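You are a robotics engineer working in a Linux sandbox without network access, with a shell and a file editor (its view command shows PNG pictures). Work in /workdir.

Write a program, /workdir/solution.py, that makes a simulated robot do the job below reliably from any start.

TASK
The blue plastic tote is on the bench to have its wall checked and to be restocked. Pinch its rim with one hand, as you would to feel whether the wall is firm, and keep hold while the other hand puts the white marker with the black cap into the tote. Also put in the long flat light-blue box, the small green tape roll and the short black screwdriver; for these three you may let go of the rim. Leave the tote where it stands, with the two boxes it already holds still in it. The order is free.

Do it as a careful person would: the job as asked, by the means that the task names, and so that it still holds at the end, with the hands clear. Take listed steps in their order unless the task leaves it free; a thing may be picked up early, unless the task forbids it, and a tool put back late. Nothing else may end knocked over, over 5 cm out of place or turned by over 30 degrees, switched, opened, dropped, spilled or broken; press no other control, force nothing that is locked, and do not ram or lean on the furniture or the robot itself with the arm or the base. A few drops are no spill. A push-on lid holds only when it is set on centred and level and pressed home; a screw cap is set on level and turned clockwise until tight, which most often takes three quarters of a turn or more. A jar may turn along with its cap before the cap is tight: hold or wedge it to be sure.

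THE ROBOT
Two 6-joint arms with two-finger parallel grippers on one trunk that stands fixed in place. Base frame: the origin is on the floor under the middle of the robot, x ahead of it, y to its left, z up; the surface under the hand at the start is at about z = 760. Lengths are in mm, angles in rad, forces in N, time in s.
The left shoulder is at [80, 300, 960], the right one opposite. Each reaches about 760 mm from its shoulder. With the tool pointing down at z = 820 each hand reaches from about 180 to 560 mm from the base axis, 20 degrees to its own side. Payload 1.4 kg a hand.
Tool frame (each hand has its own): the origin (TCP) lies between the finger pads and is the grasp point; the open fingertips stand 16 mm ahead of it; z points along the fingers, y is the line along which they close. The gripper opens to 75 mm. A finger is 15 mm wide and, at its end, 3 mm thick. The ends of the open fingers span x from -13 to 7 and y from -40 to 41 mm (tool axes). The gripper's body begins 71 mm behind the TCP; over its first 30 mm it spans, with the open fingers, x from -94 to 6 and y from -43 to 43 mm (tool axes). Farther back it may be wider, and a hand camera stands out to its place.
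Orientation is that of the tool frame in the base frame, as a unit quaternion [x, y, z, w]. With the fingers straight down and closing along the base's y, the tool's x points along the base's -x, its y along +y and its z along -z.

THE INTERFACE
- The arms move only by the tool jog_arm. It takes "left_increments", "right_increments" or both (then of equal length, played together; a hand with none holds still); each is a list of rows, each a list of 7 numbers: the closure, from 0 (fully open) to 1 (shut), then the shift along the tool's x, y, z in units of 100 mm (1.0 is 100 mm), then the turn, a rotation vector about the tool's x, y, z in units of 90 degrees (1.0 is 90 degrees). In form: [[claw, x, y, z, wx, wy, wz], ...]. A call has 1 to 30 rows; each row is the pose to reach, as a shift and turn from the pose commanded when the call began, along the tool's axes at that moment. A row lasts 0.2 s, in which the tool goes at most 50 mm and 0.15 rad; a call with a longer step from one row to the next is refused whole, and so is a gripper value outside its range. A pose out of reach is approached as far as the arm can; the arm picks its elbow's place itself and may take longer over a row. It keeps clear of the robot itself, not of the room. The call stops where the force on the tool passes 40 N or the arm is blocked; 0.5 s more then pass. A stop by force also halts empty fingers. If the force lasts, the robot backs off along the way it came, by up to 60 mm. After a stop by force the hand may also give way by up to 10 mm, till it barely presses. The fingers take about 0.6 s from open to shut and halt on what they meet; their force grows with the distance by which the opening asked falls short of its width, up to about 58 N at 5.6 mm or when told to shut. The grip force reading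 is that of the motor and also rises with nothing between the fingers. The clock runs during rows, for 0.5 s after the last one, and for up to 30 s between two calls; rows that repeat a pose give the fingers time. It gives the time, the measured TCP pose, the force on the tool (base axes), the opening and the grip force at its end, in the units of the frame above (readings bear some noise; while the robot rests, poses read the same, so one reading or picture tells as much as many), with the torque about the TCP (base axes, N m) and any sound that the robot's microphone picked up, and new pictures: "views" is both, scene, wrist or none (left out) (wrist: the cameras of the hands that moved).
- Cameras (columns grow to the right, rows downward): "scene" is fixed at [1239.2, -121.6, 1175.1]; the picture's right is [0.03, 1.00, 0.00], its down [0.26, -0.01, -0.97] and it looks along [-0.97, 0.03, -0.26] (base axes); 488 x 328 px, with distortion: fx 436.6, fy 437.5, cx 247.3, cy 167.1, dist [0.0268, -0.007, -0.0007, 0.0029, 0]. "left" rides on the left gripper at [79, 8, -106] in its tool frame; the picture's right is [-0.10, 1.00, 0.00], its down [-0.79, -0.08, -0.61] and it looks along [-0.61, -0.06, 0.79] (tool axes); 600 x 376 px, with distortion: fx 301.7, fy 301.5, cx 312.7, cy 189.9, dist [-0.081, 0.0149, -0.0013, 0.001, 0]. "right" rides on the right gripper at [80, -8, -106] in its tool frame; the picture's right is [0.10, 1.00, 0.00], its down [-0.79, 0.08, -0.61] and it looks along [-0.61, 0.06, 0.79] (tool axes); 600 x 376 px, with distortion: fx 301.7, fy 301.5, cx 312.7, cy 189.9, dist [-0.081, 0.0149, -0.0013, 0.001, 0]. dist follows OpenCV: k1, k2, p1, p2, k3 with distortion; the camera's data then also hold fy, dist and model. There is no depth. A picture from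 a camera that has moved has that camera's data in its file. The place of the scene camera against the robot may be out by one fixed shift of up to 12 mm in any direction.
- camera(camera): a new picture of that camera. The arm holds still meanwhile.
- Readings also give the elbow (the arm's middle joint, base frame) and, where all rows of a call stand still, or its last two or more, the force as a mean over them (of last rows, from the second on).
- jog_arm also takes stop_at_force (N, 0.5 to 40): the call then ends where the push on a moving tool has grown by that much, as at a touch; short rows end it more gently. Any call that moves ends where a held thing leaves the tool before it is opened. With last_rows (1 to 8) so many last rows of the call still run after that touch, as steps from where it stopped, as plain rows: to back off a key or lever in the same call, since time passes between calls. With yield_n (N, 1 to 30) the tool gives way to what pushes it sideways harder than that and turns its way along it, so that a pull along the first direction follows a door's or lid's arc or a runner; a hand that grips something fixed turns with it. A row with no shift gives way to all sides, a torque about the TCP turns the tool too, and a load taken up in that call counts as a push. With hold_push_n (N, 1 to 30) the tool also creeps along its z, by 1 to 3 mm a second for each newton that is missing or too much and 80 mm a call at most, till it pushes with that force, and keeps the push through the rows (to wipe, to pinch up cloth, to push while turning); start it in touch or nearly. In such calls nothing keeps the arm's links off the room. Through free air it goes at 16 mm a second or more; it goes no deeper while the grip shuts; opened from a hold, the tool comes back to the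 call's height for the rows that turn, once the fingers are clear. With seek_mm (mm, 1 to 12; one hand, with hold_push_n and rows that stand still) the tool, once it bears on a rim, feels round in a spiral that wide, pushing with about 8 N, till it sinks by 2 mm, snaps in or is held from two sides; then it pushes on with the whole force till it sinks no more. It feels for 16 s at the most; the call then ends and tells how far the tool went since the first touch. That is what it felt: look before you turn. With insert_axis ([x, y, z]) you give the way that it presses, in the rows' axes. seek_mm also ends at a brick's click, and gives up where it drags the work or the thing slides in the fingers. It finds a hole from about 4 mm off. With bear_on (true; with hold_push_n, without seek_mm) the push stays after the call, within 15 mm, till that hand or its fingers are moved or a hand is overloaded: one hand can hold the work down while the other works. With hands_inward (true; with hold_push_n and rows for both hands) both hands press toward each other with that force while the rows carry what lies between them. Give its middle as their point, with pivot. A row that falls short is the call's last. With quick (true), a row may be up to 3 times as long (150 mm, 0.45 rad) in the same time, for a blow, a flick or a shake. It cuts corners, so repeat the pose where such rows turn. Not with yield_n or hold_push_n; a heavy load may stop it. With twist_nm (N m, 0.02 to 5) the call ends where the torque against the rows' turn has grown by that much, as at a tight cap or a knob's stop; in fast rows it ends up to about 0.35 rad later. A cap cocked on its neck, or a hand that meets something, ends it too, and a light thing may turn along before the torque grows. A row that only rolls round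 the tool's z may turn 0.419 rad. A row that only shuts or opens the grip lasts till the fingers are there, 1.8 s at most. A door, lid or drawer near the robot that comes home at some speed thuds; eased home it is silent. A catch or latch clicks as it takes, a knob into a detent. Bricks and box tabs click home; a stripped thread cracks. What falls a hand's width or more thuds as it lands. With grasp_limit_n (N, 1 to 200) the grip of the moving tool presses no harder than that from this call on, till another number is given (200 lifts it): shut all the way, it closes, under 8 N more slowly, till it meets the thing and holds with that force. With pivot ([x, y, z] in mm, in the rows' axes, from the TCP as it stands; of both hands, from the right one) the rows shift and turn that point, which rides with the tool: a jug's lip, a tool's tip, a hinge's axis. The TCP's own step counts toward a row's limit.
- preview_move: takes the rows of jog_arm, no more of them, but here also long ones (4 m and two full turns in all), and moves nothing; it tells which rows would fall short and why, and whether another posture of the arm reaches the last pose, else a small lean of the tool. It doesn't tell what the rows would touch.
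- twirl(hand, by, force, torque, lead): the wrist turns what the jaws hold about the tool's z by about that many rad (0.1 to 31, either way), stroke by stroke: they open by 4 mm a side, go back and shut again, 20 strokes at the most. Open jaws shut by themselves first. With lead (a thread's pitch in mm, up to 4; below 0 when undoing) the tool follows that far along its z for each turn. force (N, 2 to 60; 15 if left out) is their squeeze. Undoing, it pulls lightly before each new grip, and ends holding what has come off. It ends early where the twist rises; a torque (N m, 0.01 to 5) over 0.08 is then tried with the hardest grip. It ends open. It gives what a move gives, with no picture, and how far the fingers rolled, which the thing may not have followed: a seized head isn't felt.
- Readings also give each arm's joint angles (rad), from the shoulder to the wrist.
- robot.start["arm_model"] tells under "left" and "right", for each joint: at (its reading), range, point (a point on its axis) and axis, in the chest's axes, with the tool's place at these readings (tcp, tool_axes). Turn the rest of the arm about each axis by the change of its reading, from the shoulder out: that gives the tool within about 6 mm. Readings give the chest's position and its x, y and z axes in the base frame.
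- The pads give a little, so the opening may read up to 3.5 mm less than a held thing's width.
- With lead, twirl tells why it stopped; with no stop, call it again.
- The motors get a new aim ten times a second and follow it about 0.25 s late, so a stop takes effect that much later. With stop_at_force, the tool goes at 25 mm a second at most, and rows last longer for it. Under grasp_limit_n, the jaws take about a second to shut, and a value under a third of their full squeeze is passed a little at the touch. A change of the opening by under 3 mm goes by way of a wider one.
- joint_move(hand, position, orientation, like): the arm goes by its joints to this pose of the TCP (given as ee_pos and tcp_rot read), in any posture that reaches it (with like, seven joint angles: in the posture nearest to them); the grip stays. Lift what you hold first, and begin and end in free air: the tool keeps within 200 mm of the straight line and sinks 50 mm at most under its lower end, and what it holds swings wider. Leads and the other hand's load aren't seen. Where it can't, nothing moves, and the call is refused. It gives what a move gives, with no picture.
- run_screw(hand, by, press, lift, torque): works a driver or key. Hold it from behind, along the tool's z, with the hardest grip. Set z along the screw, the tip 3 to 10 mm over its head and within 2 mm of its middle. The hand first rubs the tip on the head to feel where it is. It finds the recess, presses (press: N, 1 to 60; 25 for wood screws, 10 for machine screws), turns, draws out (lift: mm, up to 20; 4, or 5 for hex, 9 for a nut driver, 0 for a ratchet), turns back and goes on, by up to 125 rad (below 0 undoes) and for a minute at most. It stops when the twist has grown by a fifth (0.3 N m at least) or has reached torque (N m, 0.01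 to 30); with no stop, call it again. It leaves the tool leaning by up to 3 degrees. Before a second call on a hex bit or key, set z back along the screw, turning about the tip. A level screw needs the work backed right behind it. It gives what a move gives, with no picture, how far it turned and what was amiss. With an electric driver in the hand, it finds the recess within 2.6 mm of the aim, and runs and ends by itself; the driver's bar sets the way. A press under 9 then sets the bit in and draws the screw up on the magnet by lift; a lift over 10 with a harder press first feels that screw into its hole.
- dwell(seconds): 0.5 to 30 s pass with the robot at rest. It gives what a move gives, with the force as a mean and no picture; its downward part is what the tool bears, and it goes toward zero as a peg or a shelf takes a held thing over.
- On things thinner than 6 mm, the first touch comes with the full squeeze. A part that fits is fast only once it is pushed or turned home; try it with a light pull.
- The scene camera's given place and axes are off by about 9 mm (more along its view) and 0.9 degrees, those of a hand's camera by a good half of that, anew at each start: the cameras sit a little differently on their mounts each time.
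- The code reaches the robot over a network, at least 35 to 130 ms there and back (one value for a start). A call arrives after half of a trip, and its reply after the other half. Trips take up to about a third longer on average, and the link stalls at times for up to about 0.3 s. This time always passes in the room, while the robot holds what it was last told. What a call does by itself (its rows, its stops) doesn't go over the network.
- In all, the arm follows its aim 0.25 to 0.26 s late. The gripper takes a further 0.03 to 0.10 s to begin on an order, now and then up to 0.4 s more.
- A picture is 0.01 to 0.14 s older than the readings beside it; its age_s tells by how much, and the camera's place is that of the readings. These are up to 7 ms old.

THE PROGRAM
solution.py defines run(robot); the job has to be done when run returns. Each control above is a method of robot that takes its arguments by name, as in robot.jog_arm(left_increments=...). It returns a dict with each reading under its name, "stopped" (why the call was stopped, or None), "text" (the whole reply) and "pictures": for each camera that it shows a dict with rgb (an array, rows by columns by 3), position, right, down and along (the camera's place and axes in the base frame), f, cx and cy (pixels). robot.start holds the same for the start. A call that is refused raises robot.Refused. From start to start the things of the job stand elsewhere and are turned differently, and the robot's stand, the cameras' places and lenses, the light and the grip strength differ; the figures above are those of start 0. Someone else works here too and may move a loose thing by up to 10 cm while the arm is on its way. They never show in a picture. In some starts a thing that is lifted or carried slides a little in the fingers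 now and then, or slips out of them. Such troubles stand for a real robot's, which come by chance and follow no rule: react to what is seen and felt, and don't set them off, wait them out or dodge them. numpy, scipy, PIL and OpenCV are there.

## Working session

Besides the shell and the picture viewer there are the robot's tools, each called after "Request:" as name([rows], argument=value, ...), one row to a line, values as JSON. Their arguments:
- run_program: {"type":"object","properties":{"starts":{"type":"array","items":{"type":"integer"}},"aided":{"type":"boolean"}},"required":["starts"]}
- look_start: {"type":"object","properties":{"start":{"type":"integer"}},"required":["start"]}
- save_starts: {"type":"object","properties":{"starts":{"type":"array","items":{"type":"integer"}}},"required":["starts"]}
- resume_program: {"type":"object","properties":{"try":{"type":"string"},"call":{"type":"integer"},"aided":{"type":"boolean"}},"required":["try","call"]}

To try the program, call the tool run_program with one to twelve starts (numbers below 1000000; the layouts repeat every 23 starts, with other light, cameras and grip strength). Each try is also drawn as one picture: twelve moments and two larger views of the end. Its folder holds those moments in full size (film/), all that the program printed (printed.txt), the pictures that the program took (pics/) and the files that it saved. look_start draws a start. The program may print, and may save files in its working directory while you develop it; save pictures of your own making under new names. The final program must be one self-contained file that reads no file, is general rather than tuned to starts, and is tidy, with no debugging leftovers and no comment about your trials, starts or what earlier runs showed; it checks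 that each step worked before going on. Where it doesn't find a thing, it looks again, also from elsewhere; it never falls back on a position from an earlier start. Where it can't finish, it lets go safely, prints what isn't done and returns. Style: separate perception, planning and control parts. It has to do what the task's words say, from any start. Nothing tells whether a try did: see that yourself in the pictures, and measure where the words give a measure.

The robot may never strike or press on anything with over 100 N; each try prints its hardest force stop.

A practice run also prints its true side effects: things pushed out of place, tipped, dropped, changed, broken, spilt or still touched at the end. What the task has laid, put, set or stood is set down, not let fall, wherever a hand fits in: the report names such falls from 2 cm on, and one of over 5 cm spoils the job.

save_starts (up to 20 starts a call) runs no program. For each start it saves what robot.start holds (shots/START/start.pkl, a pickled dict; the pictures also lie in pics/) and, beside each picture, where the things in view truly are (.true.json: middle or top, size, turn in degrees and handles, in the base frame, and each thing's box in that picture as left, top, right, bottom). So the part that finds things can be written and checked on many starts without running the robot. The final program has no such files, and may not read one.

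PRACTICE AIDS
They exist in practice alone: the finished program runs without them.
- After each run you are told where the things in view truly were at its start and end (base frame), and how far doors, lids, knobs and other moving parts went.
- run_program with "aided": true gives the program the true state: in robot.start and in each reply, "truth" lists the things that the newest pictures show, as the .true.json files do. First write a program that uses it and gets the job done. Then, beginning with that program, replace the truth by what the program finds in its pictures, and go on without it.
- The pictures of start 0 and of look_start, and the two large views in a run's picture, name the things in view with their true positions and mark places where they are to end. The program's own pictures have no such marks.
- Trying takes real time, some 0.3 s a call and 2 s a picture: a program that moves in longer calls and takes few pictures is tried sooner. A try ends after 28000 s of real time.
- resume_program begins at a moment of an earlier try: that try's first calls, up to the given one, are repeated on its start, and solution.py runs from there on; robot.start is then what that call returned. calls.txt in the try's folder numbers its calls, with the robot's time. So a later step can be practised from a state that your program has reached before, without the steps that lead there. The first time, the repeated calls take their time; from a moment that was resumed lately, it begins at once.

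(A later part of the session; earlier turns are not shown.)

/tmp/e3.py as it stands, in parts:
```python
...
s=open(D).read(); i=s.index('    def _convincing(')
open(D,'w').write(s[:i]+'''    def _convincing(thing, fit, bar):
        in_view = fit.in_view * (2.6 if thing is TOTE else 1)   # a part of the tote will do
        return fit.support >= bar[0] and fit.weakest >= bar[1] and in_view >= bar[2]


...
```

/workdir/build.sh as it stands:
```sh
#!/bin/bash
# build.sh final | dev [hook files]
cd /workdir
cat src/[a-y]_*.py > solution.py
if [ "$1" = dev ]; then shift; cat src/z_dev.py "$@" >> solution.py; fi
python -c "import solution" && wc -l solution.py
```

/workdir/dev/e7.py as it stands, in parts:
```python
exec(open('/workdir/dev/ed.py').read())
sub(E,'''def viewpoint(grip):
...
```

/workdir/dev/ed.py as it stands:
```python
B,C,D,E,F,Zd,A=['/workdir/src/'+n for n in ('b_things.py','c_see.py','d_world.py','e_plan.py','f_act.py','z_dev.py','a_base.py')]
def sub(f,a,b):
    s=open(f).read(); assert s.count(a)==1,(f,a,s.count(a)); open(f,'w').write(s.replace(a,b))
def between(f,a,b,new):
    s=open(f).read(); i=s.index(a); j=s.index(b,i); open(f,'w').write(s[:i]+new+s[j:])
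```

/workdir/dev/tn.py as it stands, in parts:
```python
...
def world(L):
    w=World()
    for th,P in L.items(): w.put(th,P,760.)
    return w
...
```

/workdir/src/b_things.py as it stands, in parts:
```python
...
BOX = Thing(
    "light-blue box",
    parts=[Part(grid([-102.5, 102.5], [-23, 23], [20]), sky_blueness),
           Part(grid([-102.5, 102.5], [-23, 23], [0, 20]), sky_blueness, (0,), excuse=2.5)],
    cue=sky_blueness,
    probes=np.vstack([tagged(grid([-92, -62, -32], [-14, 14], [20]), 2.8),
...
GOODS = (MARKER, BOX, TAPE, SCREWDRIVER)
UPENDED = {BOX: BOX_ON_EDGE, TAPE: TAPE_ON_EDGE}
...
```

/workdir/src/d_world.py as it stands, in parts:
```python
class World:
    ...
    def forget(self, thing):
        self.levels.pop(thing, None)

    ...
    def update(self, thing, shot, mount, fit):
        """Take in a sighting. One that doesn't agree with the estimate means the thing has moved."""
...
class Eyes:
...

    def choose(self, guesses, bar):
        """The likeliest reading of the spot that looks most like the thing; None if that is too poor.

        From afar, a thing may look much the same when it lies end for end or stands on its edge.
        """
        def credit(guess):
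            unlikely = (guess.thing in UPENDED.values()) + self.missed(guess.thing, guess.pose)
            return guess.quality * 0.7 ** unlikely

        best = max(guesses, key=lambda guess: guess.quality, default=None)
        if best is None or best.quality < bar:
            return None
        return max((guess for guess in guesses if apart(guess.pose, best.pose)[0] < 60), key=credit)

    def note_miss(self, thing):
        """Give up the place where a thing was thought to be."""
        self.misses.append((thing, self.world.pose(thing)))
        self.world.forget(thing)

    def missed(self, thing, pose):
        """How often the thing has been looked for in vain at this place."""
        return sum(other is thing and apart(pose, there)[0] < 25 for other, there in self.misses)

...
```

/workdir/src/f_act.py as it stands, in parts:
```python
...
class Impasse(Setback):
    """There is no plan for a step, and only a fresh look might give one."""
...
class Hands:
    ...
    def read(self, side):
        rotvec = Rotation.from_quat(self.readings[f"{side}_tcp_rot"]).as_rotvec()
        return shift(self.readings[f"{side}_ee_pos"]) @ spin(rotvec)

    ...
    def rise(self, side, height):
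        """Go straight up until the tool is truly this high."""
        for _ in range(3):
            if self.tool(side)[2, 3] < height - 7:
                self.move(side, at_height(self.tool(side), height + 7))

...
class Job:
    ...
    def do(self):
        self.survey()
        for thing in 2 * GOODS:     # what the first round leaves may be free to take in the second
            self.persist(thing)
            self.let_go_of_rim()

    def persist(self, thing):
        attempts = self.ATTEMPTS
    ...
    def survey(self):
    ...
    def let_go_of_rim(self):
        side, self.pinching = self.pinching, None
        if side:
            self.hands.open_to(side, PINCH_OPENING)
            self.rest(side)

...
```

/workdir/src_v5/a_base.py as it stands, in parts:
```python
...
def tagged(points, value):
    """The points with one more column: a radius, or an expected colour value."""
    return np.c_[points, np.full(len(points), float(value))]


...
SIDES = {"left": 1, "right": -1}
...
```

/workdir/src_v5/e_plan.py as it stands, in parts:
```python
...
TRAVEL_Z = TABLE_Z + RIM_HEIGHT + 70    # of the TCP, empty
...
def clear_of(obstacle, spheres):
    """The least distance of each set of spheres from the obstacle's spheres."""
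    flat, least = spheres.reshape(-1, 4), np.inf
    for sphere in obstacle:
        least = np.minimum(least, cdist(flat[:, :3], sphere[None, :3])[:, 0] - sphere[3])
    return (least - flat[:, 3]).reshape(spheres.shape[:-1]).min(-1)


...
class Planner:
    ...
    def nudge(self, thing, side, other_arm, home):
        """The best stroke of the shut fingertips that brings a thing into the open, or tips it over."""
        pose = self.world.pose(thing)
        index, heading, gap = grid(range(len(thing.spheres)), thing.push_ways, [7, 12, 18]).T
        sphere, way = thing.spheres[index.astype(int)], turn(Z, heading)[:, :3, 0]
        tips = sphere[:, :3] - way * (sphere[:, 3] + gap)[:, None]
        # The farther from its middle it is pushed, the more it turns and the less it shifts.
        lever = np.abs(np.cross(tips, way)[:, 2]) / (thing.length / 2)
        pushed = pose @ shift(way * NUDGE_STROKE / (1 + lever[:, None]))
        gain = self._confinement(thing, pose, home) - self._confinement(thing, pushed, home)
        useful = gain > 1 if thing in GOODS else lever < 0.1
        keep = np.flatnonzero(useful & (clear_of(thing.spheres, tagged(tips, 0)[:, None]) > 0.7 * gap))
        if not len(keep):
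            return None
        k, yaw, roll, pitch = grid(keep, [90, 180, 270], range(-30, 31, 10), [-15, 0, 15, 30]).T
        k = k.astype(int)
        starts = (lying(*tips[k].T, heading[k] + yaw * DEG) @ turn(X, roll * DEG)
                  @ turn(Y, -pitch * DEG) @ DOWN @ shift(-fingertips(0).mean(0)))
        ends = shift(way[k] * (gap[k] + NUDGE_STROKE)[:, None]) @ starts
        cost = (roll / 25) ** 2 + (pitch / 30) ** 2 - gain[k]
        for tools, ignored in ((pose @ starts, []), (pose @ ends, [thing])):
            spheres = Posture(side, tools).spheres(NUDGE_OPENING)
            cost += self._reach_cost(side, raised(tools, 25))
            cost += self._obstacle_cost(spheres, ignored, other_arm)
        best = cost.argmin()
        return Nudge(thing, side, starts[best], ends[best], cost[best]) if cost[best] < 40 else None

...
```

Request:
run_program(starts=[312,313,314,315,316,317], aided=true)

```text
start 312: the program ran to its end; ended at 529 s after 336 calls; force stops 0; side effects: insulating tape on the floor; insulating tape was dropped, not set down; insulating tape was let fall 68 cm into its place; picture: runs/025_start312/film.png
truly, at the start (base frame, mm): marker pen middle [508.0, -377.0, 769.0], turned -67.0 degrees; blue tote middle [451.0, -82.0, 804.0], turned -174.0 degrees; nozzle strip box middle [553.0, 299.0, 770.0], turned -89.0 degrees; insulating tape middle [475.0, 359.0, 769.0], turned -99.0 degrees; stubby screwdriver middle [378.0, -385.0, 776.0], turned -36.0 degrees; tool drawer middle [480.0, 310.0, 609.0], slid to 0.0 (shut 0.0, open 340.0); tape drawer middle [480.0, -590.0, 609.0], slid to 0.0 (shut 0.0, open 340.0); ink cartridge middle [727.0, 210.0, 835.0], turned -90.0 degrees; lint-free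 foam pad middle [635.0, -375.0, 776.0]; swab box middle [408.0, -87.0, 795.0], turned -84.0 degrees; proof head middle [792.0, 210.0, 865.0], slid to 0.0 (shut 0.0, open 350.0); filter box middle [495.0, -87.0, 795.0], turned -84.0 degrees; bench scale middle [720.0, -520.0, 769.0], turned -90.0 degrees; ink pad middle [685.0, -770.0, 768.0], turned -90.0 degrees; proof sheet middle [740.0, 30.0, 782.0], its own corners [[686.0, 103.0, 782.0], [689.0, -45.0, 782.0], [794.0, -43.0, 782.0], [791.0, 105.0, 782.0]], 100% lying open; proof sheet middle [805.0, 440.0, 760.0], its own corners [[758.0, 517.0, 760.0], [747.0, 370.0, 760.0], [852.0, 363.0, 760.0], [863.0, 510.0, 760.0]], 100% lying open
truly, at the end (base frame, mm): marker pen middle [453.0, -95.0, 833.0], turned 97.0 degrees; blue tote middle [449.0, -78.0, 804.0], turned -173.0 degrees; nozzle strip box middle [399.0, -69.0, 836.0], turned -84.0 degrees; stubby screwdriver middle [501.0, -116.0, 835.0], turned -81.0 degrees; swab box middle [407.0, -83.0, 795.0], turned -83.0 degrees; filter box middle [493.0, -83.0, 795.0], turned -83.0 degrees; lint-free foam pad middle [635.0, -375.0, 776.0]; tool drawer middle [480.0, 310.0, 609.0], slid to 0.0 (shut 0.0, open 340.0); blue print button middle [685.0, -262.0, 788.0], slid to -0.0 (shut 0.0, open 4.0)
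truly, parts that move: tool drawer slides from 0 (shut) to 340 (open) mm: 0 at the start, 0 to 0 on the way, 0 at the end; tape drawer slides from 0 (shut) to 340 (open) mm: 0 at the start, 0 to 0 on the way, 0 at the end; proof head slides from 0 (shut) to 350 (open) mm: 0 at the start, 0 to 0 on the way, 0 at the end; blue print button slides from 0 (shut) to 4 (open) mm: -0 at the start, -0 to -0 on the way, -0 at the end; bench scale tare button slides from 0 (shut) to 2 (open) mm: -0 at the start, -0 to -0 on the way, -0 at the end; cartridge drawer slides from 0 (shut) to 340 (open) mm: 0 at the start, 0 to 0 on the way, 0 at the end; proof printer power switch turns from 0 (shut) to 90 (open) degrees: 90 at the start, 90 to 90 on the way, 90 at the end
SABOTAGE marker rim
marker: it has slipped out of the fingers
SABOTAGE light-blue box tilt
light-blue box: it has slipped out of the fingers
SABOTAGE tape roll tilt
tape roll: it has slipped out of the fingers
SABOTAGE screwdriver any
screwdriver: it has slipped out of the fingers
screwdriver: it had to be pushed clear
The marker is in the tote.
The light-blue box is in the tote.
Not done: the tape roll wasn't put into the tote.
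The screwdriver is in the tote.

start 313: the program ran to its end; ended at 1532 s after 925 calls; force stops 0; side effects: insulating tape on the floor; picture: runs/025_start313/film.png
truly, at the start (base frame, mm): marker pen middle [478.0, -241.0, 769.0], turned 151.0 degrees; blue tote middle [451.0, -11.0, 804.0], turned 57.0 degrees; nozzle strip box middle [422.0, 289.0, 770.0], turned 40.0 degrees; insulating tape middle [473.0, 497.0, 769.0], turned -67.0 degrees; stubby screwdriver middle [530.0, -379.0, 776.0], turned -111.0 degrees; lint-free foam pad middle [635.0, -275.0, 776.0]; filter box middle [419.0, -42.0, 795.0], turned 147.0 degrees; swab box middle [475.0, 25.0, 795.0], turned 147.0 degrees; bench scale tare button middle [634.0, -475.0, 779.0], slid to -0.0 (shut 0.0, open 2.0); ink cartridge middle [727.0, 310.0, 835.0], turned -90.0 degrees; bench scale middle [720.0, -420.0, 769.0], turned -90.0 degrees; rubber stamp middle [630.0, -565.0, 799.0], turned -90.0 degrees; lab beaker middle [770.0, -280.0, 807.0], turned -90.0 degrees; cartridge drawer middle [480.0, -40.0, 609.0], slid to 0.0 (shut 0.0, open 340.0); proof printer power switch middle [750.0, -162.0, 790.0], turned to 90.0 degrees (shut 0.0, open 90.0); proof head middle [792.0, 310.0, 865.0], slid to 0.0 (shut 0.0, open 350.0)
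truly, at the end (base frame, mm): marker pen middle [470.0, -123.0, 846.0], turned 148.0 degrees; blue tote middle [450.0, -12.0, 804.0], turned 57.0 degrees; nozzle strip box middle [433.0, 292.0, 783.0], turned 22.0 degrees; stubby screwdriver middle [488.0, -71.0, 835.0], turned 28.0 degrees; filter box middle [419.0, -43.0, 795.0], turned 147.0 degrees; lint-free foam pad middle [635.0, -275.0, 776.0]; bench scale tare button middle [634.0, -475.0, 779.0], slid to -0.0 (shut 0.0, open 2.0); swab box middle [473.0, 24.0, 795.0], turned 147.0 degrees; tool drawer middle [480.0, 410.0, 609.0], slid to 0.0 (shut 0.0, open 340.0)
truly, parts that move: bench scale tare button slides from 0 (shut) to 2 (open) mm: -0 at the start, -0 to -0 on the way, -0 at the end; cartridge drawer slides from 0 (shut) to 340 (open) mm: 0 at the start, 0 to 0 on the way, 0 at the end; proof printer power switch turns from 0 (shut) to 90 (open) degrees: 90 at the start, 90 to 90 on the way, 90 at the end; proof head slides from 0 (shut) to 350 (open) mm: 0 at the start, 0 to 0 on the way, 0 at the end; blue print button slides from 0 (shut) to 4 (open) mm: -0 at the start, -0 to -0 on the way, -0 at the end; tape drawer slides from 0 (shut) to 340 (open) mm: 0 at the start, 0 to 0 on the way, 0 at the end; tool drawer slides from 0 (shut) to 340 (open) mm: 0 at the start, 0 to 0 on the way, 0 at the end
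SABOTAGE marker any
marker: it has slipped out of the fingers
marker: no place on the rim leaves room for the other hand
marker: no place on the rim leaves room for the other hand
marker: no place on the rim leaves room for the other hand
SABOTAGE light-blue box any
light-blue box: it has slipped out of the fingers
light-blue box: it had to be tipped over
light-blue box: it had to be tipped over
light-blue box: it had to be tipped over
light-blue box: the light-blue box on its edge lies 65 mm and 2 degrees from where it was thought to be
light-blue box: the light-blue box on its edge isn't seen where it was
light-blue box: it had to be tipped over
light-blue box: it had to be tipped over
SABOTAGE tape roll tilt
tape roll: it has slipped out of the fingers
SABOTAGE screwdriver rim
screwdriver: it has slipped out of the fingers
marker: the marker isn't seen where it was
marker: no place on the rim leaves room for the other hand
marker: the marker isn't seen where it was
marker: no place on the rim leaves room for the other hand
light-blue box: it had to be tipped over
light-blue box: the light-blue box isn't seen where it was
light-blue box: the light-blue box isn't seen where it was
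light-blue box: it had to be tipped over
light-blue box: the light-blue box isn't seen where it was
light-blue box: the light-blue box isn't seen where it was
light-blue box: it had to be tipped over
light-blue box: it had to be tipped over
Not done: the marker wasn't put into the tote.
Not done: the light-blue box wasn't put into the tote.
Not done: the tape roll wasn't put into the tote.
The screwdriver is in the tote.

start 314: the program ran to its end; ended at 1037 s after 638 calls; force stops 0; side effects: insulating tape on the floor; insulating tape was dropped, not set down; stubby screwdriver was dropped, not set down; strip pack was dropped, not set down; nozzle strip box was let fall 6 cm into its place; insulating tape was let fall 78 cm into its place; picture: runs/025_start314/film.png
truly, at the start (base frame, mm): marker pen middle [429.0, -387.0, 769.0], turned 151.0 degrees; blue tote middle [418.0, -88.0, 804.0], turned -123.0 degrees; nozzle strip box middle [496.0, 229.0, 770.0], turned 84.0 degrees; insulating tape middle [448.0, 392.0, 769.0], turned -12.0 degrees; stubby screwdriver middle [450.0, -512.0, 776.0], turned -146.0 degrees; swab box middle [395.0, -124.0, 795.0], turned -33.0 degrees; lint-free foam pad middle [585.0, -375.0, 776.0]; blue print button middle [635.0, -262.0, 788.0], slid to -0.0 (shut 0.0, open 4.0); filter box middle [450.0, -57.0, 795.0], turned -33.0 degrees; ink cartridge middle [677.0, 210.0, 835.0], turned -90.0 degrees; proof printer power switch middle [700.0, -262.0, 790.0], turned to 90.0 degrees (shut 0.0, open 90.0); lab beaker middle [720.0, -380.0, 807.0], turned -90.0 degrees; bench scale tare button middle [584.0, -575.0, 779.0], slid to -0.0 (shut 0.0, open 2.0); proof head middle [742.0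, 210.0, 865.0], slid to 0.0 (shut 0.0, open 350.0); bench scale middle [670.0, -520.0, 769.0], turned -90.0 degrees; proof sheet middle [755.0, 440.0, 760.0], its own corners [[708.0, 517.0, 760.0], [697.0, 370.0, 760.0], [802.0, 363.0, 760.0], [813.0, 510.0, 760.0]], 100% lying open
truly, at the end (base frame, mm): marker pen middle [434.0, -102.0, 833.0], turned 147.0 degrees; blue tote middle [418.0, -89.0, 804.0], turned -123.0 degrees; nozzle strip box middle [435.0, -30.0, 836.0], turned 148.0 degrees; swab box middle [394.0, -125.0, 795.0], turned -33.0 degrees; lint-free foam pad middle [585.0, -375.0, 776.0]; filter box middle [449.0, -59.0, 795.0], turned -33.0 degrees; blue print button middle [635.0, -262.0, 788.0], slid to -0.0 (shut 0.0, open 4.0); tool drawer middle [430.0, 310.0, 609.0], slid to 0.0 (shut 0.0, open 340.0); bench scale tare button middle [584.0, -575.0, 779.0], slid to -0.0 (shut 0.0, open 2.0)
truly, parts that move: blue print button slides from 0 (shut) to 4 (open) mm: -0 at the start, -0 to -0 on the way, -0 at the end; proof printer power switch turns from 0 (shut) to 90 (open) degrees: 90 at the start, 90 to 90 on the way, 90 at the end; bench scale tare button slides from 0 (shut) to 2 (open) mm: -0 at the start, -0 to -0 on the way, -0 at the end; proof head slides from 0 (shut) to 350 (open) mm: 0 at the start, 0 to 0 on the way, 0 at the end; cartridge drawer slides from 0 (shut) to 340 (open) mm: 0 at the start, 0 to 0 on the way, 0 at the end; tape drawer slides from 0 (shut) to 340 (open) mm: 0 at the start, 0 to 0 on the way, 0 at the end; tool drawer slides from 0 (shut) to 340 (open) mm: 0 at the start, 0 to 0 on the way, 0 at the end
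marker: the marker isn't seen where it was
SABOTAGE marker rim
marker: it has slipped out of the fingers
light-blue box: it has slipped out of the fingers
SABOTAGE light-blue box any
light-blue box: it has slipped out of the fingers
light-blue box: there is no way to take it up and bring it into the tote
light-blue box: there is no way to take it up and bring it into the tote
SABOTAGE tape roll tilt
tape roll: it has slipped out of the fingers
screwdriver: it has slipped out of the fingers
SABOTAGE screwdriver any
screwdriver: it has slipped out of the fingers
screwdriver: the screwdriver isn't seen where it was
screwdriver: there is no way to take it up and bring it into the tote
screwdriver: the screwdriver isn't seen where it was
light-blue box: there is no way to take it up and bring it into the tote
light-blue box: there is no way to take it up and bring it into the tote
light-blue box: there is no way to take it up and bring it into the tote
screwdriver: the screwdriver isn't seen where it was
The marker is in the tote.
Not done: the light-blue box seems to have fallen into the tote.
Not done: the tape roll wasn't put into the tote.
Not done: the screwdriver wasn't put into the tote.

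start 315: the program ran to its end; ended at 857 s after 539 calls; force stops 0; side effects: stubby screwdriver on the floor; picture: runs/025_start315/film.png
truly, at the start (base frame, mm): marker pen middle [545.0, -221.0, 769.0], turned 166.0 degrees; blue tote middle [445.0, -16.0, 804.0], turned 62.0 degrees; nozzle strip box middle [444.0, 204.0, 770.0], turned 12.0 degrees; insulating tape middle [527.0, 502.0, 769.0], turned 155.0 degrees; stubby screwdriver middle [368.0, -242.0, 776.0], turned -134.0 degrees; lint-free foam pad middle [635.0, -325.0, 776.0]; filter box middle [416.0, -49.0, 795.0], turned 152.0 degrees; tool drawer middle [480.0, 360.0, 609.0], slid to 0.0 (shut 0.0, open 340.0); swab box middle [465.0, 22.0, 795.0], turned 152.0 degrees; blue print button middle [685.0, -212.0, 788.0], slid to -0.0 (shut 0.0, open 4.0); ink cartridge middle [727.0, 260.0, 835.0], turned -90.0 degrees; bench scale tare button middle [634.0, -525.0, 779.0], slid to -0.0 (shut 0.0, open 2.0); cartridge drawer middle [480.0, -90.0, 609.0], slid to 0.0 (shut 0.0, open 340.0); proof printer power switch middle [750.0, -212.0, 790.0], turned to 90.0 degrees (shut 0.0, open 90.0); bench scale middle [720.0, -470.0, 769.0], turned -90.0 degrees; lab beaker middle [770.0, -330.0, 807.0], turned -90.0 degrees
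truly, at the end (base frame, mm): marker pen middle [427.0, -17.0, 834.0], turned -32.0 degrees; blue tote middle [443.0, -18.0, 804.0], turned 62.0 degrees; nozzle strip box middle [464.0, 27.0, 836.0], turned -28.0 degrees; insulating tape middle [363.0, -31.0, 835.0], turned 101.0 degrees; filter box middle [416.0, -56.0, 795.0], turned 152.0 degrees; swab box middle [460.0, 15.0, 795.0], turned 150.0 degrees; lint-free foam pad middle [635.0, -325.0, 776.0]; tool drawer middle [480.0, 360.0, 609.0], slid to 0.0 (shut 0.0, open 340.0)
truly, parts that move: tool drawer slides from 0 (shut) to 340 (open) mm: 0 at the start, 0 to 0 on the way, 0 at the end; blue print button slides from 0 (shut) to 4 (open) mm: -0 at the start, -0 to -0 on the way, -0 at the end; bench scale tare button slides from 0 (shut) to 2 (open) mm: -0 at the start, -0 to -0 on the way, -0 at the end; cartridge drawer slides from 0 (shut) to 340 (open) mm: 0 at the start, 0 to 0 on the way, 0 at the end; proof printer power switch turns from 0 (shut) to 90 (open) degrees: 90 at the start, 90 to 90 on the way, 90 at the end; tape drawer slides from 0 (shut) to 340 (open) mm: 0 at the start, 0 to 0 on the way, 0 at the end; proof head slides from 0 (shut) to 350 (open) mm: 0 at the start, 0 to 0 on the way, 0 at the end
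marker: it has slipped out of the fingers
SABOTAGE marker any
marker: it has slipped out of the fingers
light-blue box: it has slipped out of the fingers
SABOTAGE light-blue box rim
light-blue box: it has slipped out of the fingers
SABOTAGE tape roll tilt
tape roll: it has slipped out of the fingers
SABOTAGE screwdriver tilt
screwdriver: it has slipped out of the fingers
screwdriver: there is no way to take it up and bring it into the tote
screwdriver: there is no way to take it up and bring it into the tote
screwdriver: there is no way to take it up and bring it into the tote
The marker is in the tote.
The light-blue box is in the tote.
The tape roll is in the tote.
Not done: the screwdriver wasn't put into the tote.

start 316: the program ran to its end; ended at 1027 s after 612 calls; force stops 0; side effects: stubby screwdriver on the floor; picture: runs/025_start316/film.png
truly, at the start (base frame, mm): marker pen middle [434.0, -154.0, 769.0], turned -176.0 degrees; blue tote middle [477.0, 61.0, 804.0], turned 173.0 degrees; nozzle strip box middle [478.0, 394.0, 770.0], turned 97.0 degrees; insulating tape middle [565.0, 487.0, 769.0], turned 177.0 degrees; stubby screwdriver middle [595.0, -414.0, 776.0], turned 148.0 degrees; swab box middle [434.0, 66.0, 795.0], turned -97.0 degrees; filter box middle [519.0, 46.0, 795.0], turned -97.0 degrees; lint-free foam pad middle [685.0, -275.0, 776.0]; tool drawer middle [530.0, 410.0, 609.0], slid to 0.0 (shut 0.0, open 340.0); tape drawer middle [530.0, -490.0, 609.0], slid to 0.0 (shut 0.0, open 340.0); blue print button middle [735.0, -162.0, 788.0], slid to -0.0 (shut 0.0, open 4.0); ink cartridge middle [777.0, 310.0, 835.0], turned -90.0 degrees; rubber stamp middle [680.0, -565.0, 799.0], turned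 -90.0 degrees; cartridge drawer middle [530.0, -40.0, 609.0], slid to 0.0 (shut 0.0, open 340.0); bench scale middle [770.0, -420.0, 769.0], turned -90.0 degrees; lab beaker middle [820.0, -280.0, 807.0], turned -90.0 degrees
truly, at the end (base frame, mm): marker pen middle [469.0, 5.0, 834.0], turned -96.0 degrees; blue tote middle [478.0, 60.0, 804.0], turned 173.0 degrees; nozzle strip box middle [430.0, 70.0, 836.0], turned -97.0 degrees; insulating tape middle [534.0, 119.0, 835.0], turned 165.0 degrees; swab box middle [435.0, 65.0, 795.0], turned -97.0 degrees; filter box middle [519.0, 45.0, 795.0], turned -97.0 degrees; lint-free foam pad middle [685.0, -275.0, 776.0]
truly, parts that move: tool drawer slides from 0 (shut) to 340 (open) mm: 0 at the start, 0 to 0 on the way, 0 at the end; tape drawer slides from 0 (shut) to 340 (open) mm: 0 at the start, 0 to 0 on the way, 0 at the end; blue print button slides from 0 (shut) to 4 (open) mm: -0 at the start, -0 to -0 on the way, -0 at the end; cartridge drawer slides from 0 (shut) to 340 (open) mm: 0 at the start, 0 to 0 on the way, 0 at the end; proof printer power switch turns from 0 (shut) to 90 (open) degrees: 90 at the start, 90 to 90 on the way, 90 at the end; bench scale tare button slides from 0 (shut) to 2 (open) mm: -0 at the start, -0 to -0 on the way, -0 at the end; proof head slides from 0 (shut) to 350 (open) mm: 0 at the start, 0 to 0 on the way, 0 at the end
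SABOTAGE marker rim
marker: it has slipped out of the fingers
marker: the marker lies 21 mm and 3 degrees from where it was thought to be
marker: the marker isn't seen where it was
SABOTAGE light-blue box tilt
light-blue box: it has slipped out of the fingers
SABOTAGE tape roll rim
tape roll: it has slipped out of the fingers
screwdriver: the screwdriver isn't seen where it was
SABOTAGE screwdriver tilt
screwdriver: it has slipped out of the fingers
screwdriver: there is no way to take it up and bring it into the tote
screwdriver: there is no way to take it up and bring it into the tote
screwdriver: the screwdriver isn't seen where it was
screwdriver: there is no way to take it up and bring it into the tote
The marker is in the tote.
The light-blue box is in the tote.
The tape roll is in the tote.
Not done: the screwdriver seems to have fallen into the tote.

start 317: the program ran to its end; ended at 729 s after 435 calls; force stops 1, the hardest at 41 N; side effects: insulating tape on the floor; stubby screwdriver was let fall 4 cm into its place; picture: runs/025_start317/film.png
truly, at the start (base frame, mm): marker pen middle [354.0, -273.0, 769.0], turned 80.0 degrees; blue tote middle [441.0, -49.0, 804.0], turned 107.0 degrees; nozzle strip box middle [592.0, 326.0, 770.0], turned 94.0 degrees; insulating tape middle [424.0, 460.0, 769.0], turned -57.0 degrees; stubby screwdriver middle [440.0, -280.0, 776.0], turned 69.0 degrees; filter box middle [444.0, -93.0, 795.0], turned -163.0 degrees; lint-free foam pad middle [635.0, -325.0, 776.0]; swab box middle [428.0, -8.0, 795.0], turned -163.0 degrees; blue print button middle [685.0, -212.0, 788.0], slid to -0.0 (shut 0.0, open 4.0); ink cartridge middle [727.0, 260.0, 835.0], turned -90.0 degrees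; bench scale tare button middle [634.0, -525.0, 779.0], slid to -0.0 (shut 0.0, open 2.0); cartridge drawer middle [480.0, -90.0, 609.0], slid to 0.0 (shut 0.0, open 340.0); proof printer power switch middle [750.0, -212.0, 790.0], turned to 90.0 degrees (shut 0.0, open 90.0); bench scale middle [720.0, -470.0, 769.0], turned -90.0 degrees; lab beaker middle [770.0, -330.0, 807.0], turned -90.0 degrees; proof head middle [792.0, 260.0, 865.0], slid to 0.0 (shut 0.0, open 350.0)
truly, at the end (base frame, mm): marker pen middle [469.0, -43.0, 833.0], turned 16.0 degrees; blue tote middle [444.0, -49.0, 804.0], turned 107.0 degrees; nozzle strip box middle [458.0, -99.0, 836.0], turned 16.0 degrees; stubby screwdriver middle [409.0, -125.0, 862.0], turned 38.0 degrees; filter box middle [448.0, -95.0, 795.0], turned -164.0 degrees; swab box middle [432.0, -10.0, 795.0], turned -164.0 degrees; lint-free foam pad middle [635.0, -325.0, 776.0]; tool drawer middle [480.0, 360.0, 609.0], slid to 0.0 (shut 0.0, open 340.0)
truly, parts that move: blue print button slides from 0 (shut) to 4 (open) mm: -0 at the start, -0 to -0 on the way, -0 at the end; bench scale tare button slides from 0 (shut) to 2 (open) mm: -0 at the start, -0 to -0 on the way, -0 at the end; cartridge drawer slides from 0 (shut) to 340 (open) mm: 0 at the start, 0 to 0 on the way, 0 at the end; proof printer power switch turns from 0 (shut) to 90 (open) degrees: 90 at the start, 90 to 90 on the way, 90 at the end; proof head slides from 0 (shut) to 350 (open) mm: 0 at the start, 0 to 0 on the way, 0 at the end; tape drawer slides from 0 (shut) to 340 (open) mm: 0 at the start, 0 to 0 on the way, 0 at the end; tool drawer slides from 0 (shut) to 340 (open) mm: 0 at the start, 0 to 0 on the way, 0 at the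 end
SABOTAGE marker any
marker: it has slipped out of the fingers
marker: the marker isn't seen where it was
SABOTAGE light-blue box any
light-blue box: it has slipped out of the fingers
light-blue box: the fingers didn't get down round the light-blue box
SABOTAGE tape roll tilt
tape roll: it has slipped out of the fingers
SABOTAGE screwdriver any
screwdriver: it has slipped out of the fingers
screwdriver: there is no way to take it up and bring it into the tote
The marker is in the tote.
The light-blue box is in the tote.
Not done: the tape roll wasn't put into the tote.
Not done: the screwdriver wasn't put into the tote.
```

```bash
cd /workdir; grep -h SABOTAGE runs/025*/trace.txt | cut -c1-130; sed -n '/SABOTAGE light-blue/,/SABOTAGE tape/p' runs/025_start313/trace.txt | sed 's/  */ /g' | cut -c1-200 | grep "DISCOVER\|ADOPT\|== push\|!!" | head -40
```

```text
SABOTAGE marker rim [ 472.4 -250.3  899.2] [486.0, -260.0, 768.0] [754.0, 782.0] 8.0
SABOTAGE light-blue box tilt [547.5 307.2 900.5] [544.0, 283.0, 770.0] [760.0, 780.0] -80.0
SABOTAGE tape roll tilt [414.  358.5 815. ] [310.0, 341.0, 9.0] [0.0, 19.0] -96.0
SABOTAGE screwdriver any [ 433.3 -240.5  894.1] [544.0, -233.0, 777.0] [751.0, 804.0] -12.0
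SABOTAGE marker any [ 468.6 -140.2  900.1] [471.0, -122.0, 847.0] [821.0, 873.0] 147.0
SABOTAGE light-blue box any [446.9 195.9 905.9] [437.0, 224.0, 783.0] [760.0, 806.0] 19.0
SABOTAGE tape roll tilt [447.8 481.4 815. ] [-601.0, 435.0, 9.0] [0.0, 19.0] -108.0
SABOTAGE screwdriver rim [ 409.2 -120.   895.6] [453.0, -36.0, 835.0] [808.0, 862.0] -26.0
SABOTAGE marker rim [ 423.8 -230.7  899. ] [409.0, -255.0, 768.0] [756.0, 781.0] 145.0
SABOTAGE light-blue box any [453.9 -18.5 900.5] [435.0, -30.0, 836.0] [826.0, 846.0] 148.0
SABOTAGE tape roll tilt [412.9 393.9 815. ] [153.0, 372.0, 9.0] [0.0, 19.0] -16.0
SABOTAGE screwdriver any [ 378.2 -216.9  896.2] [57.0, -171.0, 60.0] [34.0, 87.0] 179.0
SABOTAGE marker any [ 533.2 -143.5  898. ] [618.0, -148.0, 785.0] [755.0, 814.0] 1.0
SABOTAGE light-blue box rim [449.  123.7 899.8] [458.0, 193.0, 770.0] [760.0, 780.0] -15.0
SABOTAGE tape roll tilt [467.5 522.4 815. ] [330.0, 449.0, 769.0] [760.0, 779.0] 149.0
SABOTAGE screwdriver tilt [ 391.7 -217.2  893.3] [-516.0, -764.0, 10.0] [-23.0, 42.0] -153.0
SABOTAGE marker rim [436.7 -88.4 895. ] [456.0, -69.0, 857.0] [848.0, 867.0] -140.0
SABOTAGE light-blue box tilt [482.5 384.1 907.1] [446.0, 404.0, 770.0] [760.0, 780.0] 106.0
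SABOTAGE tape roll rim [537.9 204.8 894.5] [548.0, 300.0, 769.0] [760.0, 779.0] 176.0
SABOTAGE screwdriver tilt [ 484.3 -439.9  898.9] [10.0, -458.0, 16.0] [0.0, 33.0] -134.0
SABOTAGE marker any [ 415.4 -143.8  896.5] [398.0, -91.0, 834.0] [820.0, 848.0] 30.0
SABOTAGE light-blue box any [439.4  29.7 904. ] [451.0, 13.0, 836.0] [826.0, 846.0] 12.0
SABOTAGE tape roll tilt [382.2 454.8 815. ] [225.0, 405.0, 9.0] [0.0, 19.0] -57.0
SABOTAGE screwdriver any [ 384.8 -152.7  893.7] [409.0, -125.0, 862.0] [846.0, 879.0] 38.0
 DISCOVER light-blue box | q0.41 s0.86 w0.50 v0.71 l0.57 at [463. 214. 770.] -164 err [ 26. -10.] -3 | q0.38 s0.83 w0.70 v1.00 l0.31 at [448. 15. 822.] 146 err [ 11. -209.] -53
 DISCOVER light-blue box on its edge | q0.81 s0.96 w0.85 v1.00 l0.84 at [448. 207. 756.] 17 err [ 11. -17.] -2 | q0.37 s0.57 w0.52 v0.81 l0.80 at [454. 28. 815.] 145 err [ 17. -196.] -54
 ADOPT light-blue box on its edge q0.81 level 760 at [448. 207. 756.] 17 err [ 11. -17.] -2
== push light-blue box on its edge left cost -3.0 tip [ -0. -29. 38.] stroke [-23.4 74.4 0. ] tilt 0 slack 47 goal [460.6 181.8 814. ]
 DISCOVER light-blue box | q0.35 s0.79 w0.59 v1.00 l0.33 at [449. 13. 822.] 146 err [ 32. -266.] -53 | q0.34 s0.74 w0.58 v0.61 l0.61 at [471. 261. 749.] 17 err [ 54. -18.] -2
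 DISCOVER light-blue box on its edge | q0.85 s0.99 w1.00 v0.76 l0.82 at [432. 263. 757.] 17 err [ 15. -16.] -2 | q0.42 s0.77 w0.50 v0.74 l0.70 at [497. 281. 754.] 18 err [80. 2.] -1
 ADOPT light-blue box on its edge q0.85 level 760 at [432. 263. 757.] 17 err [ 15. -16.] -2
== push light-blue box on its edge left cost 1.6 tip [ -0. -29. 38.] stroke [-23. 74.5 0. ] tilt 0 slack 57 goal [442.1 237.6 814. ]
 DISCOVER light-blue box | q0.40 s0.84 w0.40 v0.97 l0.58 at [418. 321. 746.] 17 err [ 23. -19.] -2 | q0.35 s0.81 w0.62 v1.00 l0.31 at [449. 13. 823.] 146 err [ 54. -327.] -53
 DISCOVER light-blue box on its edge | q0.94 s0.99 w1.00 v0.99 l0.91 at [412. 329. 758.] 17 err [ 17. -11.] -2 | q0.33 s0.62 w0.33 v0.82 l0.81 at [487. 353. 758.] 18 err [92. 13.] -1
 ADOPT light-blue box on its edge q0.94 level 760 at [412. 329. 758.] 17 err [ 17. -11.] -2
== push light-blue box on its edge left cost -1.8 tip [-0. 29. 38.] stroke [ 23.4 -74.4 0. ] tilt 0 slack 67 goal [404.6 355.7 814. ]
 DISCOVER light-blue box | q0.34 s0.81 w0.60 v0.60 l0.51 at [464. 269. 756.] -168 err [ 49. -14.] -1 | q0.33 s0.84 w0.43 v0.89 l0.36 at [468. -7. 820.] -35 err [ 53. -290.] -48
 DISCOVER light-blue box on its edge | q0.91 s0.99 w1.00 v1.00 l0.84 at [431. 269. 757.] 12 err [ 16. -14.] -1 | q0.39 s0.66 w0.60 v0.79 l0.61 at [497. 276. 751.] 12 err [82. -7.] -1
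 ADOPT light-blue box on its edge q0.91 level 760 at [431. 269. 757.] 12 err [ 16. -14.] -1
== push light-blue box on its edge left cost 1.7 tip [ -0. -29. 38.] stroke [-16.1 76.3 0. ] tilt 0 slack 58 goal [438.9 240.6 814. ]
!! the light-blue box on its edge lies 65 mm and 2 degrees from where it was thought to be
== push light-blue box on its edge left cost 0.9 tip [ -0. -29. 38.] stroke [-13.7 76.8 0. ] tilt 0 slack 75 goal [373. 235. 814.]
!! the light-blue box on its edge isn't seen where it was
 DISCOVER light-blue box | q0.37 s0.77 w0.59 v0.92 l0.39 at [485. 20. 817.] -36 err [ 70. -263.] -49 | q0.36 s0.81 w0.60 v0.62 l0.53 at [468. 269. 755.] -168 err [ 53. -14.] -1
 DISCOVER light-blue box on its edge | q0.92 s0.99 w1.00 v1.00 l0.86 at [432. 269. 757.] 12 err [ 17. -14.] -1 | q0.44 s0.69 w0.60 v0.79 l0.69 at [496. 276. 752.] 11 err [81. -7.] -2
 ADOPT light-blue box on its edge q0.92 level 760 at [432. 269. 757.] 12 err [ 17. -14.] -1
== push light-blue box on its edge left cost 1.7 tip [ -0. -29. 38.] stroke [-15.8 76.4 0. ] tilt 0 slack 58 goal [438.4 239.9 814. ]
 DISCOVER light-blue box | q0.37 s0.80 w0.63 v0.88 l0.34 at [484. 21. 816.] -36 err [ 84. -325.] -50 | q0.28 s0.75 w0.61 v0.54 l0.48 at [480. 336. 733.] -167 err [ 80. -10.] -1
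 DISCOVER light-blue box on its edge | q0.90 s0.99 w1.00 v1.00 l0.84 at [418. 334. 758.] 13 err [ 18. -12.] -1 | q0.35 s0.66 w0.33 v0.94 l0.82 at [486. 349. 754.] 13 err [86. 3.] -1
 ADOPT light-blue box on its edge q0.90 level 760 at [418. 334. 758.] 13 err [ 18. -12.] -1
== push light-blue box on its edge left cost -2.0 tip [-0. 29. 38.] stroke [ 17.1 -76.1 0. ] tilt 0 slack 65 goal [412.8 361.3 814. ]
 DISCOVER light-blue box | q0.39 s0.90 w0.67 v0.64 l0.42 at [471. 50. 823.] 144 err [ 56. -235.] -51 | q0.32 s0.82 w0.60 v0.55 l0.55 at [461. 272. 759.] -167 err [ 46. -13.] -2
 DISCOVER light-blue box on its edge | q0.91 s0.99 w1.00 v1.00 l0.85 at [432. 270. 757.] 13 err [ 17. -15.] -2 | q0.40 s0.67 w0.59 v0.75 l0.68 at [498. 281. 753.] 13 err [83. -4.] -2
 ADOPT light-blue box on its edge q0.50 level 760 at [480. 279. 760.] 13 err [65. -6.] -2
```

```bash
cd /workdir; sed -n '/SABOTAGE light-blue/,/SABOTAGE tape/p' runs/025_start313/trace.txt | sed 's/  */ /g' | cut -c1-170 | sed -n '/== push/,/!!\|== put_back/p' | head -36; grep -h "force" runs/025_start317/trace.txt | cut -c1-250
```

```text
== push light-blue box on its edge left cost -3.0 tip [ -0. -29. 38.] stroke [-23.4 74.4 0. ] tilt 0 slack 47 goal [460.6 181.8 814. ]
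 #263 t448.1 l n8 d[-155.4 -142.6 85.9] -> [428.4, 201.8, 929.3] gap 74.5 ff 0.2 F [-11.5, 2.7, -2.8] 
 SEE light-bl at [449. 208. 760.] 17 err [ 12. -16.] -2 s0.90 w0.81 v0.82 l1.00 obs134
 obs134 left hand err [ -7. -21. -5.] [ 2.3 -2.5 -2. ] change [-1. -0. 0.] [ 0.2 -0.1 0.4] blue tape
 #265 t450.6 l n4 d[-18.1 -8.8 75.1] -> [447.0, 194.6, 854.1] gap 46.9 ff 0.0 F [5.1, -1.0, 0.4] 
 SEE light-bl at [447. 214. 760.] 17 err [ 10. -10.] -2 s0.99 w1.00 v0.46 l0.95 obs135
 obs135 left hand err [ -7. -22. -4.] [ 2.2 -2.5 -1.6] change [ 1. -0. 0.] [-0.1 -0. 0.4] blue
 #267 t452.4 l n1 d[-1.3 10.9 11.7] -> [442.6, 203.4, 840.3] gap 5.2 ff 0.0 F [-0.5, 0.4, -0.3] 
 #268 t453.2 l n1 d[-1.3 2.4 8.4] -> [445.1, 205.5, 835.9] gap 0.0 ff 17.9 F [3.8, -1.0, 0.5] 
 #269 t454.0 l n1 d[1.9 1.1 6.1] -> [443.7, 206.1, 831.5] gap 0.0 ff 18.0 F [-0.9, -0.9, 0.2] 
 #270 t455.2 l n1 d[ 0.5 -0. 15.5] F -> [440.2, 207.0, 815.9] gap 0.0 ff 18.0 F [-0.4, -1.1, 0.9] 
 SEE light-bl at [446. 207. 760.] 17 err [ 9. -17.] -2 s0.99 w1.00 v0.40 l0.83 obs136
 obs136 left hand err [ -9. -22. -5.] [ 2.2 -2.5 -1.7] change [ 0. 0. -0.] [ 0.1 0. -0. ]
 #272 t457.0 l n1 d[ 0.2 -8. 4.9] F -> [438.4, 201.7, 808.4] gap 0.0 ff 18.0 F [-2.5, 1.9, 0.7] 
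 #273 t457.8 l n1 d[-2.6 -3.1 -2.6] F -> [441.4, 200.0, 808.6] gap 0.0 ff 17.5 F [-10.0, 2.0, -0.5] 
 #274 t458.6 l n1 d[-0.1 -0.7 -2.1] F -> [443.0, 199.4, 809.6] gap 0.0 ff 18.1 F [0.6, -0.2, 0.4] 
 #275 t462.3 l n9 d[ 7.9 76.1 -3.5] F -> [415.0, 266.5, 812.5] gap 0.0 ff 18.4 F [6.9, -1.7, -1.1] 
== put_back 
== push light-blue box on its edge left cost 1.6 tip [ -0. -29. 38.] stroke [-23. 74.5 0. ] tilt 0 slack 57 goal [442.1 237.6 814. ]
 #288 t486.3 l n6 d[-133.1 -90.9 79.1] -> [406.7, 251.2, 933.9] gap 75.0 ff 0.1 F [-9.5, 1.5, -3.3] 
 SEE light-bl at [430. 263. 760.] 17 err [ 13. -16.] -2 s0.90 w0.80 v0.82 l0.89 obs142
 obs142 left hand err [ -9. -19. -7.] [ 2.1 -2.7 -1.8] change [ 1. 1. -1.] [ 0.3 -0.1 0.3] blue tape
 #290 t488.6 l n4 d[-21.2 -5.1 81.2] -> [426.0, 250.8, 852.7] gap 50.8 ff 0.1 F [4.7, -1.6, -0.1] 
 SEE light-bl at [430. 264. 760.] 17 err [ 13. -15.] -2 s0.99 w1.00 v0.44 l0.91 obs143
 obs143 left hand err [-10. -22. -9.] [ 2.9 -2.5 -1.9] change [-0. -2. -3.] [ 0.9 0.2 -0. ]
 #292 t490.5 l n1 d[ 0.3 5. 15.8] -> [423.1, 254.3, 838.3] gap 10.8 ff 0.2 F [1.4, 0.0, 0.7] 
 #293 t491.2 l n1 d[-0.6 0.8 10.4] -> [423.1, 254.8, 828.8] gap 0.0 ff 12.0 F [0.3, -0.5, 1.6] 
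 #294 t492.5 l n1 d[-0.3 0. 16.6] F -> [421.4, 256.8, 810.0] gap 0.0 ff 12.5 F [-0.5, 0.1, 1.3] 
 SEE light-bl at [430. 265. 760.] 17 err [ 13. -14.] -2 s0.95 w0.91 v0.50 l0.77 obs144
 obs144 left hand err [-11. -22. -12.] [ 3.4 -2.7 -1.9] change [ 0. -0. -4.] [ 0.7 -0.1 0. ]
 #296 t494.3 l n1 d[-0.5 -1.1 6.2] F -> [424.1, 256.6, 806.0] gap 0.0 ff 12.7 F [0.3, 0.8, 1.1] 
 #297 t495.1 l n1 d[2. 0. 2.2] F -> [420.6, 257.3, 802.8] gap 0.0 ff 12.2 F [-2.7, 1.5, 1.6] 
 #298 t498.7 l n9 d[ 5.5 73.7 -1.6] F -> [393.8, 324.3, 801.5] gap 0.0 ff 12.7 F [0.3, -1.6, 0.1] 
== put_back 
== push light-blue box on its edge left cost -1.8 tip [-0. 29. 38.] stroke [ 23.4 -74.4 0. ] tilt 0 slack 67 goal [404.6 355.7 814. ]
 #311 t523.0 l n5 d[-89.8 20. 76.6] -> [368.0, 360.3, 928.0] gap 75.3 ff 0.1 F [-6.3, -1.0, -2.5] 
  #144 t263.5 l n1 d[ 4.9  1.  14.7] F -> [413.8, 16.4, 867.0] gap 66.4 ff 0.5 F [-0.7, -0.8, 4.7] stopped in row 1 (left hand): the force on the tool passed its limit at 41 N (the readings are from after the stop); the commanded pose is now the meas
```

```bash
cd /workdir; cat > /tmp/e.py <<'E'
exec(open('/workdir/dev/ed.py').read())
between(D,"    def choose(","    def note_miss(",'''    def choose(self, guesses, bar):
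        """The likeliest of the guesses whose quality passes the bar, or None.

        From afar, a thing may look much the same when it lies end for end or stands on its edge,
        so a guess that has failed before gives way to one that is nearly as good.
        """
        def credit(guess):
            return guess.quality * 0.78 ** (self.missed(guess.thing, guess.pose)
                                            + (guess.thing in UPENDED.values()))

        return max((guess for guess in guesses if guess.quality > bar), key=credit, default=None)

''')
sub(F,"""        self.let_go_of_rim()
        self.world.forget(thing)
        return Impasse(why)""","""        self.let_go_of_rim()
        self.eyes.note_miss(thing)
        return Impasse(why)""")
sub(E,"""        tips = sphere[:, :3] - way * (sphere[:, 3] + gap)[:, None]
""","""        tips = np.minimum(sphere[:, :3] - way * (sphere[:, 3] + gap)[:, None], [np.inf, np.inf, 20])
""")
sub(E,"""        useful = gain > 1 if thing in GOODS else lever < 0.1
        keep = np.flatnonzero(useful & (clear_of(thing.spheres, tagged(tips, 0)[:, None]) > 0.7 * gap))
""","""        useful = gain > 1
        if thing in UPENDED.values():       # a level stroke would only slide it along
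            useful, way = lever < 0.1, way + 0.6 * Z
        keep = np.flatnonzero(useful & (clear_of(thing.spheres, tagged(tips, 0)[:, None]) > 0.7 * gap))
""")
E
python /tmp/e.py; grep -n "" runs/025_start313/calls.txt | sed -n '258,264p' | cut -c1-150; cat runs/010_start108/printed.txt; grep -n -A14 "left the tool" runs/010_start108/trace.txt | sed 's/  */ /g' | cut -c1-170 | grep -v " #"
cat > dev/h_box.py <<'E'

def _do(s):
    for side in SIDES: s.hands.rise(side,TRAVEL_Z)
    s.survey(); s.world.forget(BOX); s.lifted.update({BOX}); s.last_side='left'; s.world.first_places.setdefault(BOX,np.array([422.,289,760]))
    s.persist(BOX)
Job.do=_do
E
./build.sh dev dev/h_box.py
```

```text
258:258 435.9 s jog_arm
259:259 436.7 s jog_arm
260:260 439.5 s jog_arm
261:261 440.2 s jog_arm
262:262 443.1 s jog_arm
263:263 448.1 s jog_arm
264:264 448.9 s jog_arm
marker: the marker lies 48 mm and 8 degrees from where it was thought to be
light-blue box: it has slipped out of the fingers
light-blue box: there is no way to take it up and bring it into the tote
The marker is in the tote.
The light-blue box is in the tote.
The tape roll is in the tote.
The screwdriver is in the tote.
127-!! it has slipped out of the fingers
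128-== put_back 
136- DISCOVER light-blue box | q0.73 s0.90 w0.84 v0.74 l0.92 at [468. 51. 822.] -29 err [ 6. 11.] 2 | q0.24 s0.63 w0.46 v0.80 l0.30 at [399. -18. 826.] 147 err [-63. -58.
137- SEE light-bl at [469. 54. 826.] -29 err [ 7. 14.] 2 s0.93 w0.93 v0.51 l0.65 obs53
138- SEE light-bl at [462. 59. 826.] -29 err [ 0. 19.] 2 s0.73 w0.61 v0.58 l0.65 obs54
139- SEE light-bl at [456. 60. 826.] -29 err [-6. 20.] 2 s0.82 w0.55 v1.00 l0.54 obs55
1848 solution.py
```

Request:
resume_program(try="025_start313", call=262, aided=true)

```text
start 313: the program ran to its end; ended at 565 s after 78 calls; force stops 0; side effects: none; picture: runs/026_start313/film.png
truly, at the start (base frame, mm): marker pen middle [478.0, -241.0, 769.0], turned 151.0 degrees; blue tote middle [451.0, -11.0, 804.0], turned 57.0 degrees; nozzle strip box middle [422.0, 289.0, 770.0], turned 40.0 degrees; insulating tape middle [473.0, 497.0, 769.0], turned -67.0 degrees; stubby screwdriver middle [530.0, -379.0, 776.0], turned -111.0 degrees; lint-free foam pad middle [635.0, -275.0, 776.0]; filter box middle [419.0, -42.0, 795.0], turned 147.0 degrees; swab box middle [475.0, 25.0, 795.0], turned 147.0 degrees; bench scale tare button middle [634.0, -475.0, 779.0], slid to -0.0 (shut 0.0, open 2.0); ink cartridge middle [727.0, 310.0, 835.0], turned -90.0 degrees; bench scale middle [720.0, -420.0, 769.0], turned -90.0 degrees; rubber stamp middle [630.0, -565.0, 799.0], turned -90.0 degrees; lab beaker middle [770.0, -280.0, 807.0], turned -90.0 degrees; cartridge drawer middle [480.0, -40.0, 609.0], slid to 0.0 (shut 0.0, open 340.0); proof printer power switch middle [750.0, -162.0, 790.0], turned to 90.0 degrees (shut 0.0, open 90.0); proof head middle [792.0, 310.0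, 865.0], slid to 0.0 (shut 0.0, open 350.0)
truly, at the end (base frame, mm): marker pen middle [471.0, -122.0, 847.0], turned 147.0 degrees; blue tote middle [451.0, -11.0, 804.0], turned 57.0 degrees; nozzle strip box middle [460.0, 22.0, 836.0], turned -33.0 degrees; insulating tape middle [473.0, 497.0, 769.0], turned -67.0 degrees; stubby screwdriver middle [530.0, -379.0, 776.0], turned -111.0 degrees; filter box middle [419.0, -42.0, 795.0], turned 147.0 degrees; lint-free foam pad middle [635.0, -275.0, 776.0]; bench scale tare button middle [634.0, -475.0, 779.0], slid to -0.0 (shut 0.0, open 2.0); swab box middle [474.0, 25.0, 795.0], turned 147.0 degrees; tool drawer middle [480.0, 410.0, 609.0], slid to 0.0 (shut 0.0, open 340.0)
truly, parts that move: bench scale tare button slides from 0 (shut) to 2 (open) mm: -0 at the start, -0 to -0 on the way, -0 at the end; cartridge drawer slides from 0 (shut) to 340 (open) mm: 0 at the start, 0 to 0 on the way, 0 at the end; proof printer power switch turns from 0 (shut) to 90 (open) degrees: 90 at the start, 90 to 90 on the way, 90 at the end; proof head slides from 0 (shut) to 350 (open) mm: 0 at the start, 0 to 0 on the way, 0 at the end; tool drawer slides from 0 (shut) to 340 (open) mm: 0 at the start, 0 to 0 on the way, 0 at the end; tape drawer slides from 0 (shut) to 340 (open) mm: 0 at the start, 0 to 0 on the way, 0 at the end; blue print button slides from 0 (shut) to 4 (open) mm: -0 at the start, -0 to -0 on the way, -0 at the end
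light-blue box: it had to be tipped over
Not done: the marker wasn't put into the tote.
The light-blue box is in the tote.
Not done: the tape roll wasn't put into the tote.
Not done: the screwdriver wasn't put into the tote.
```

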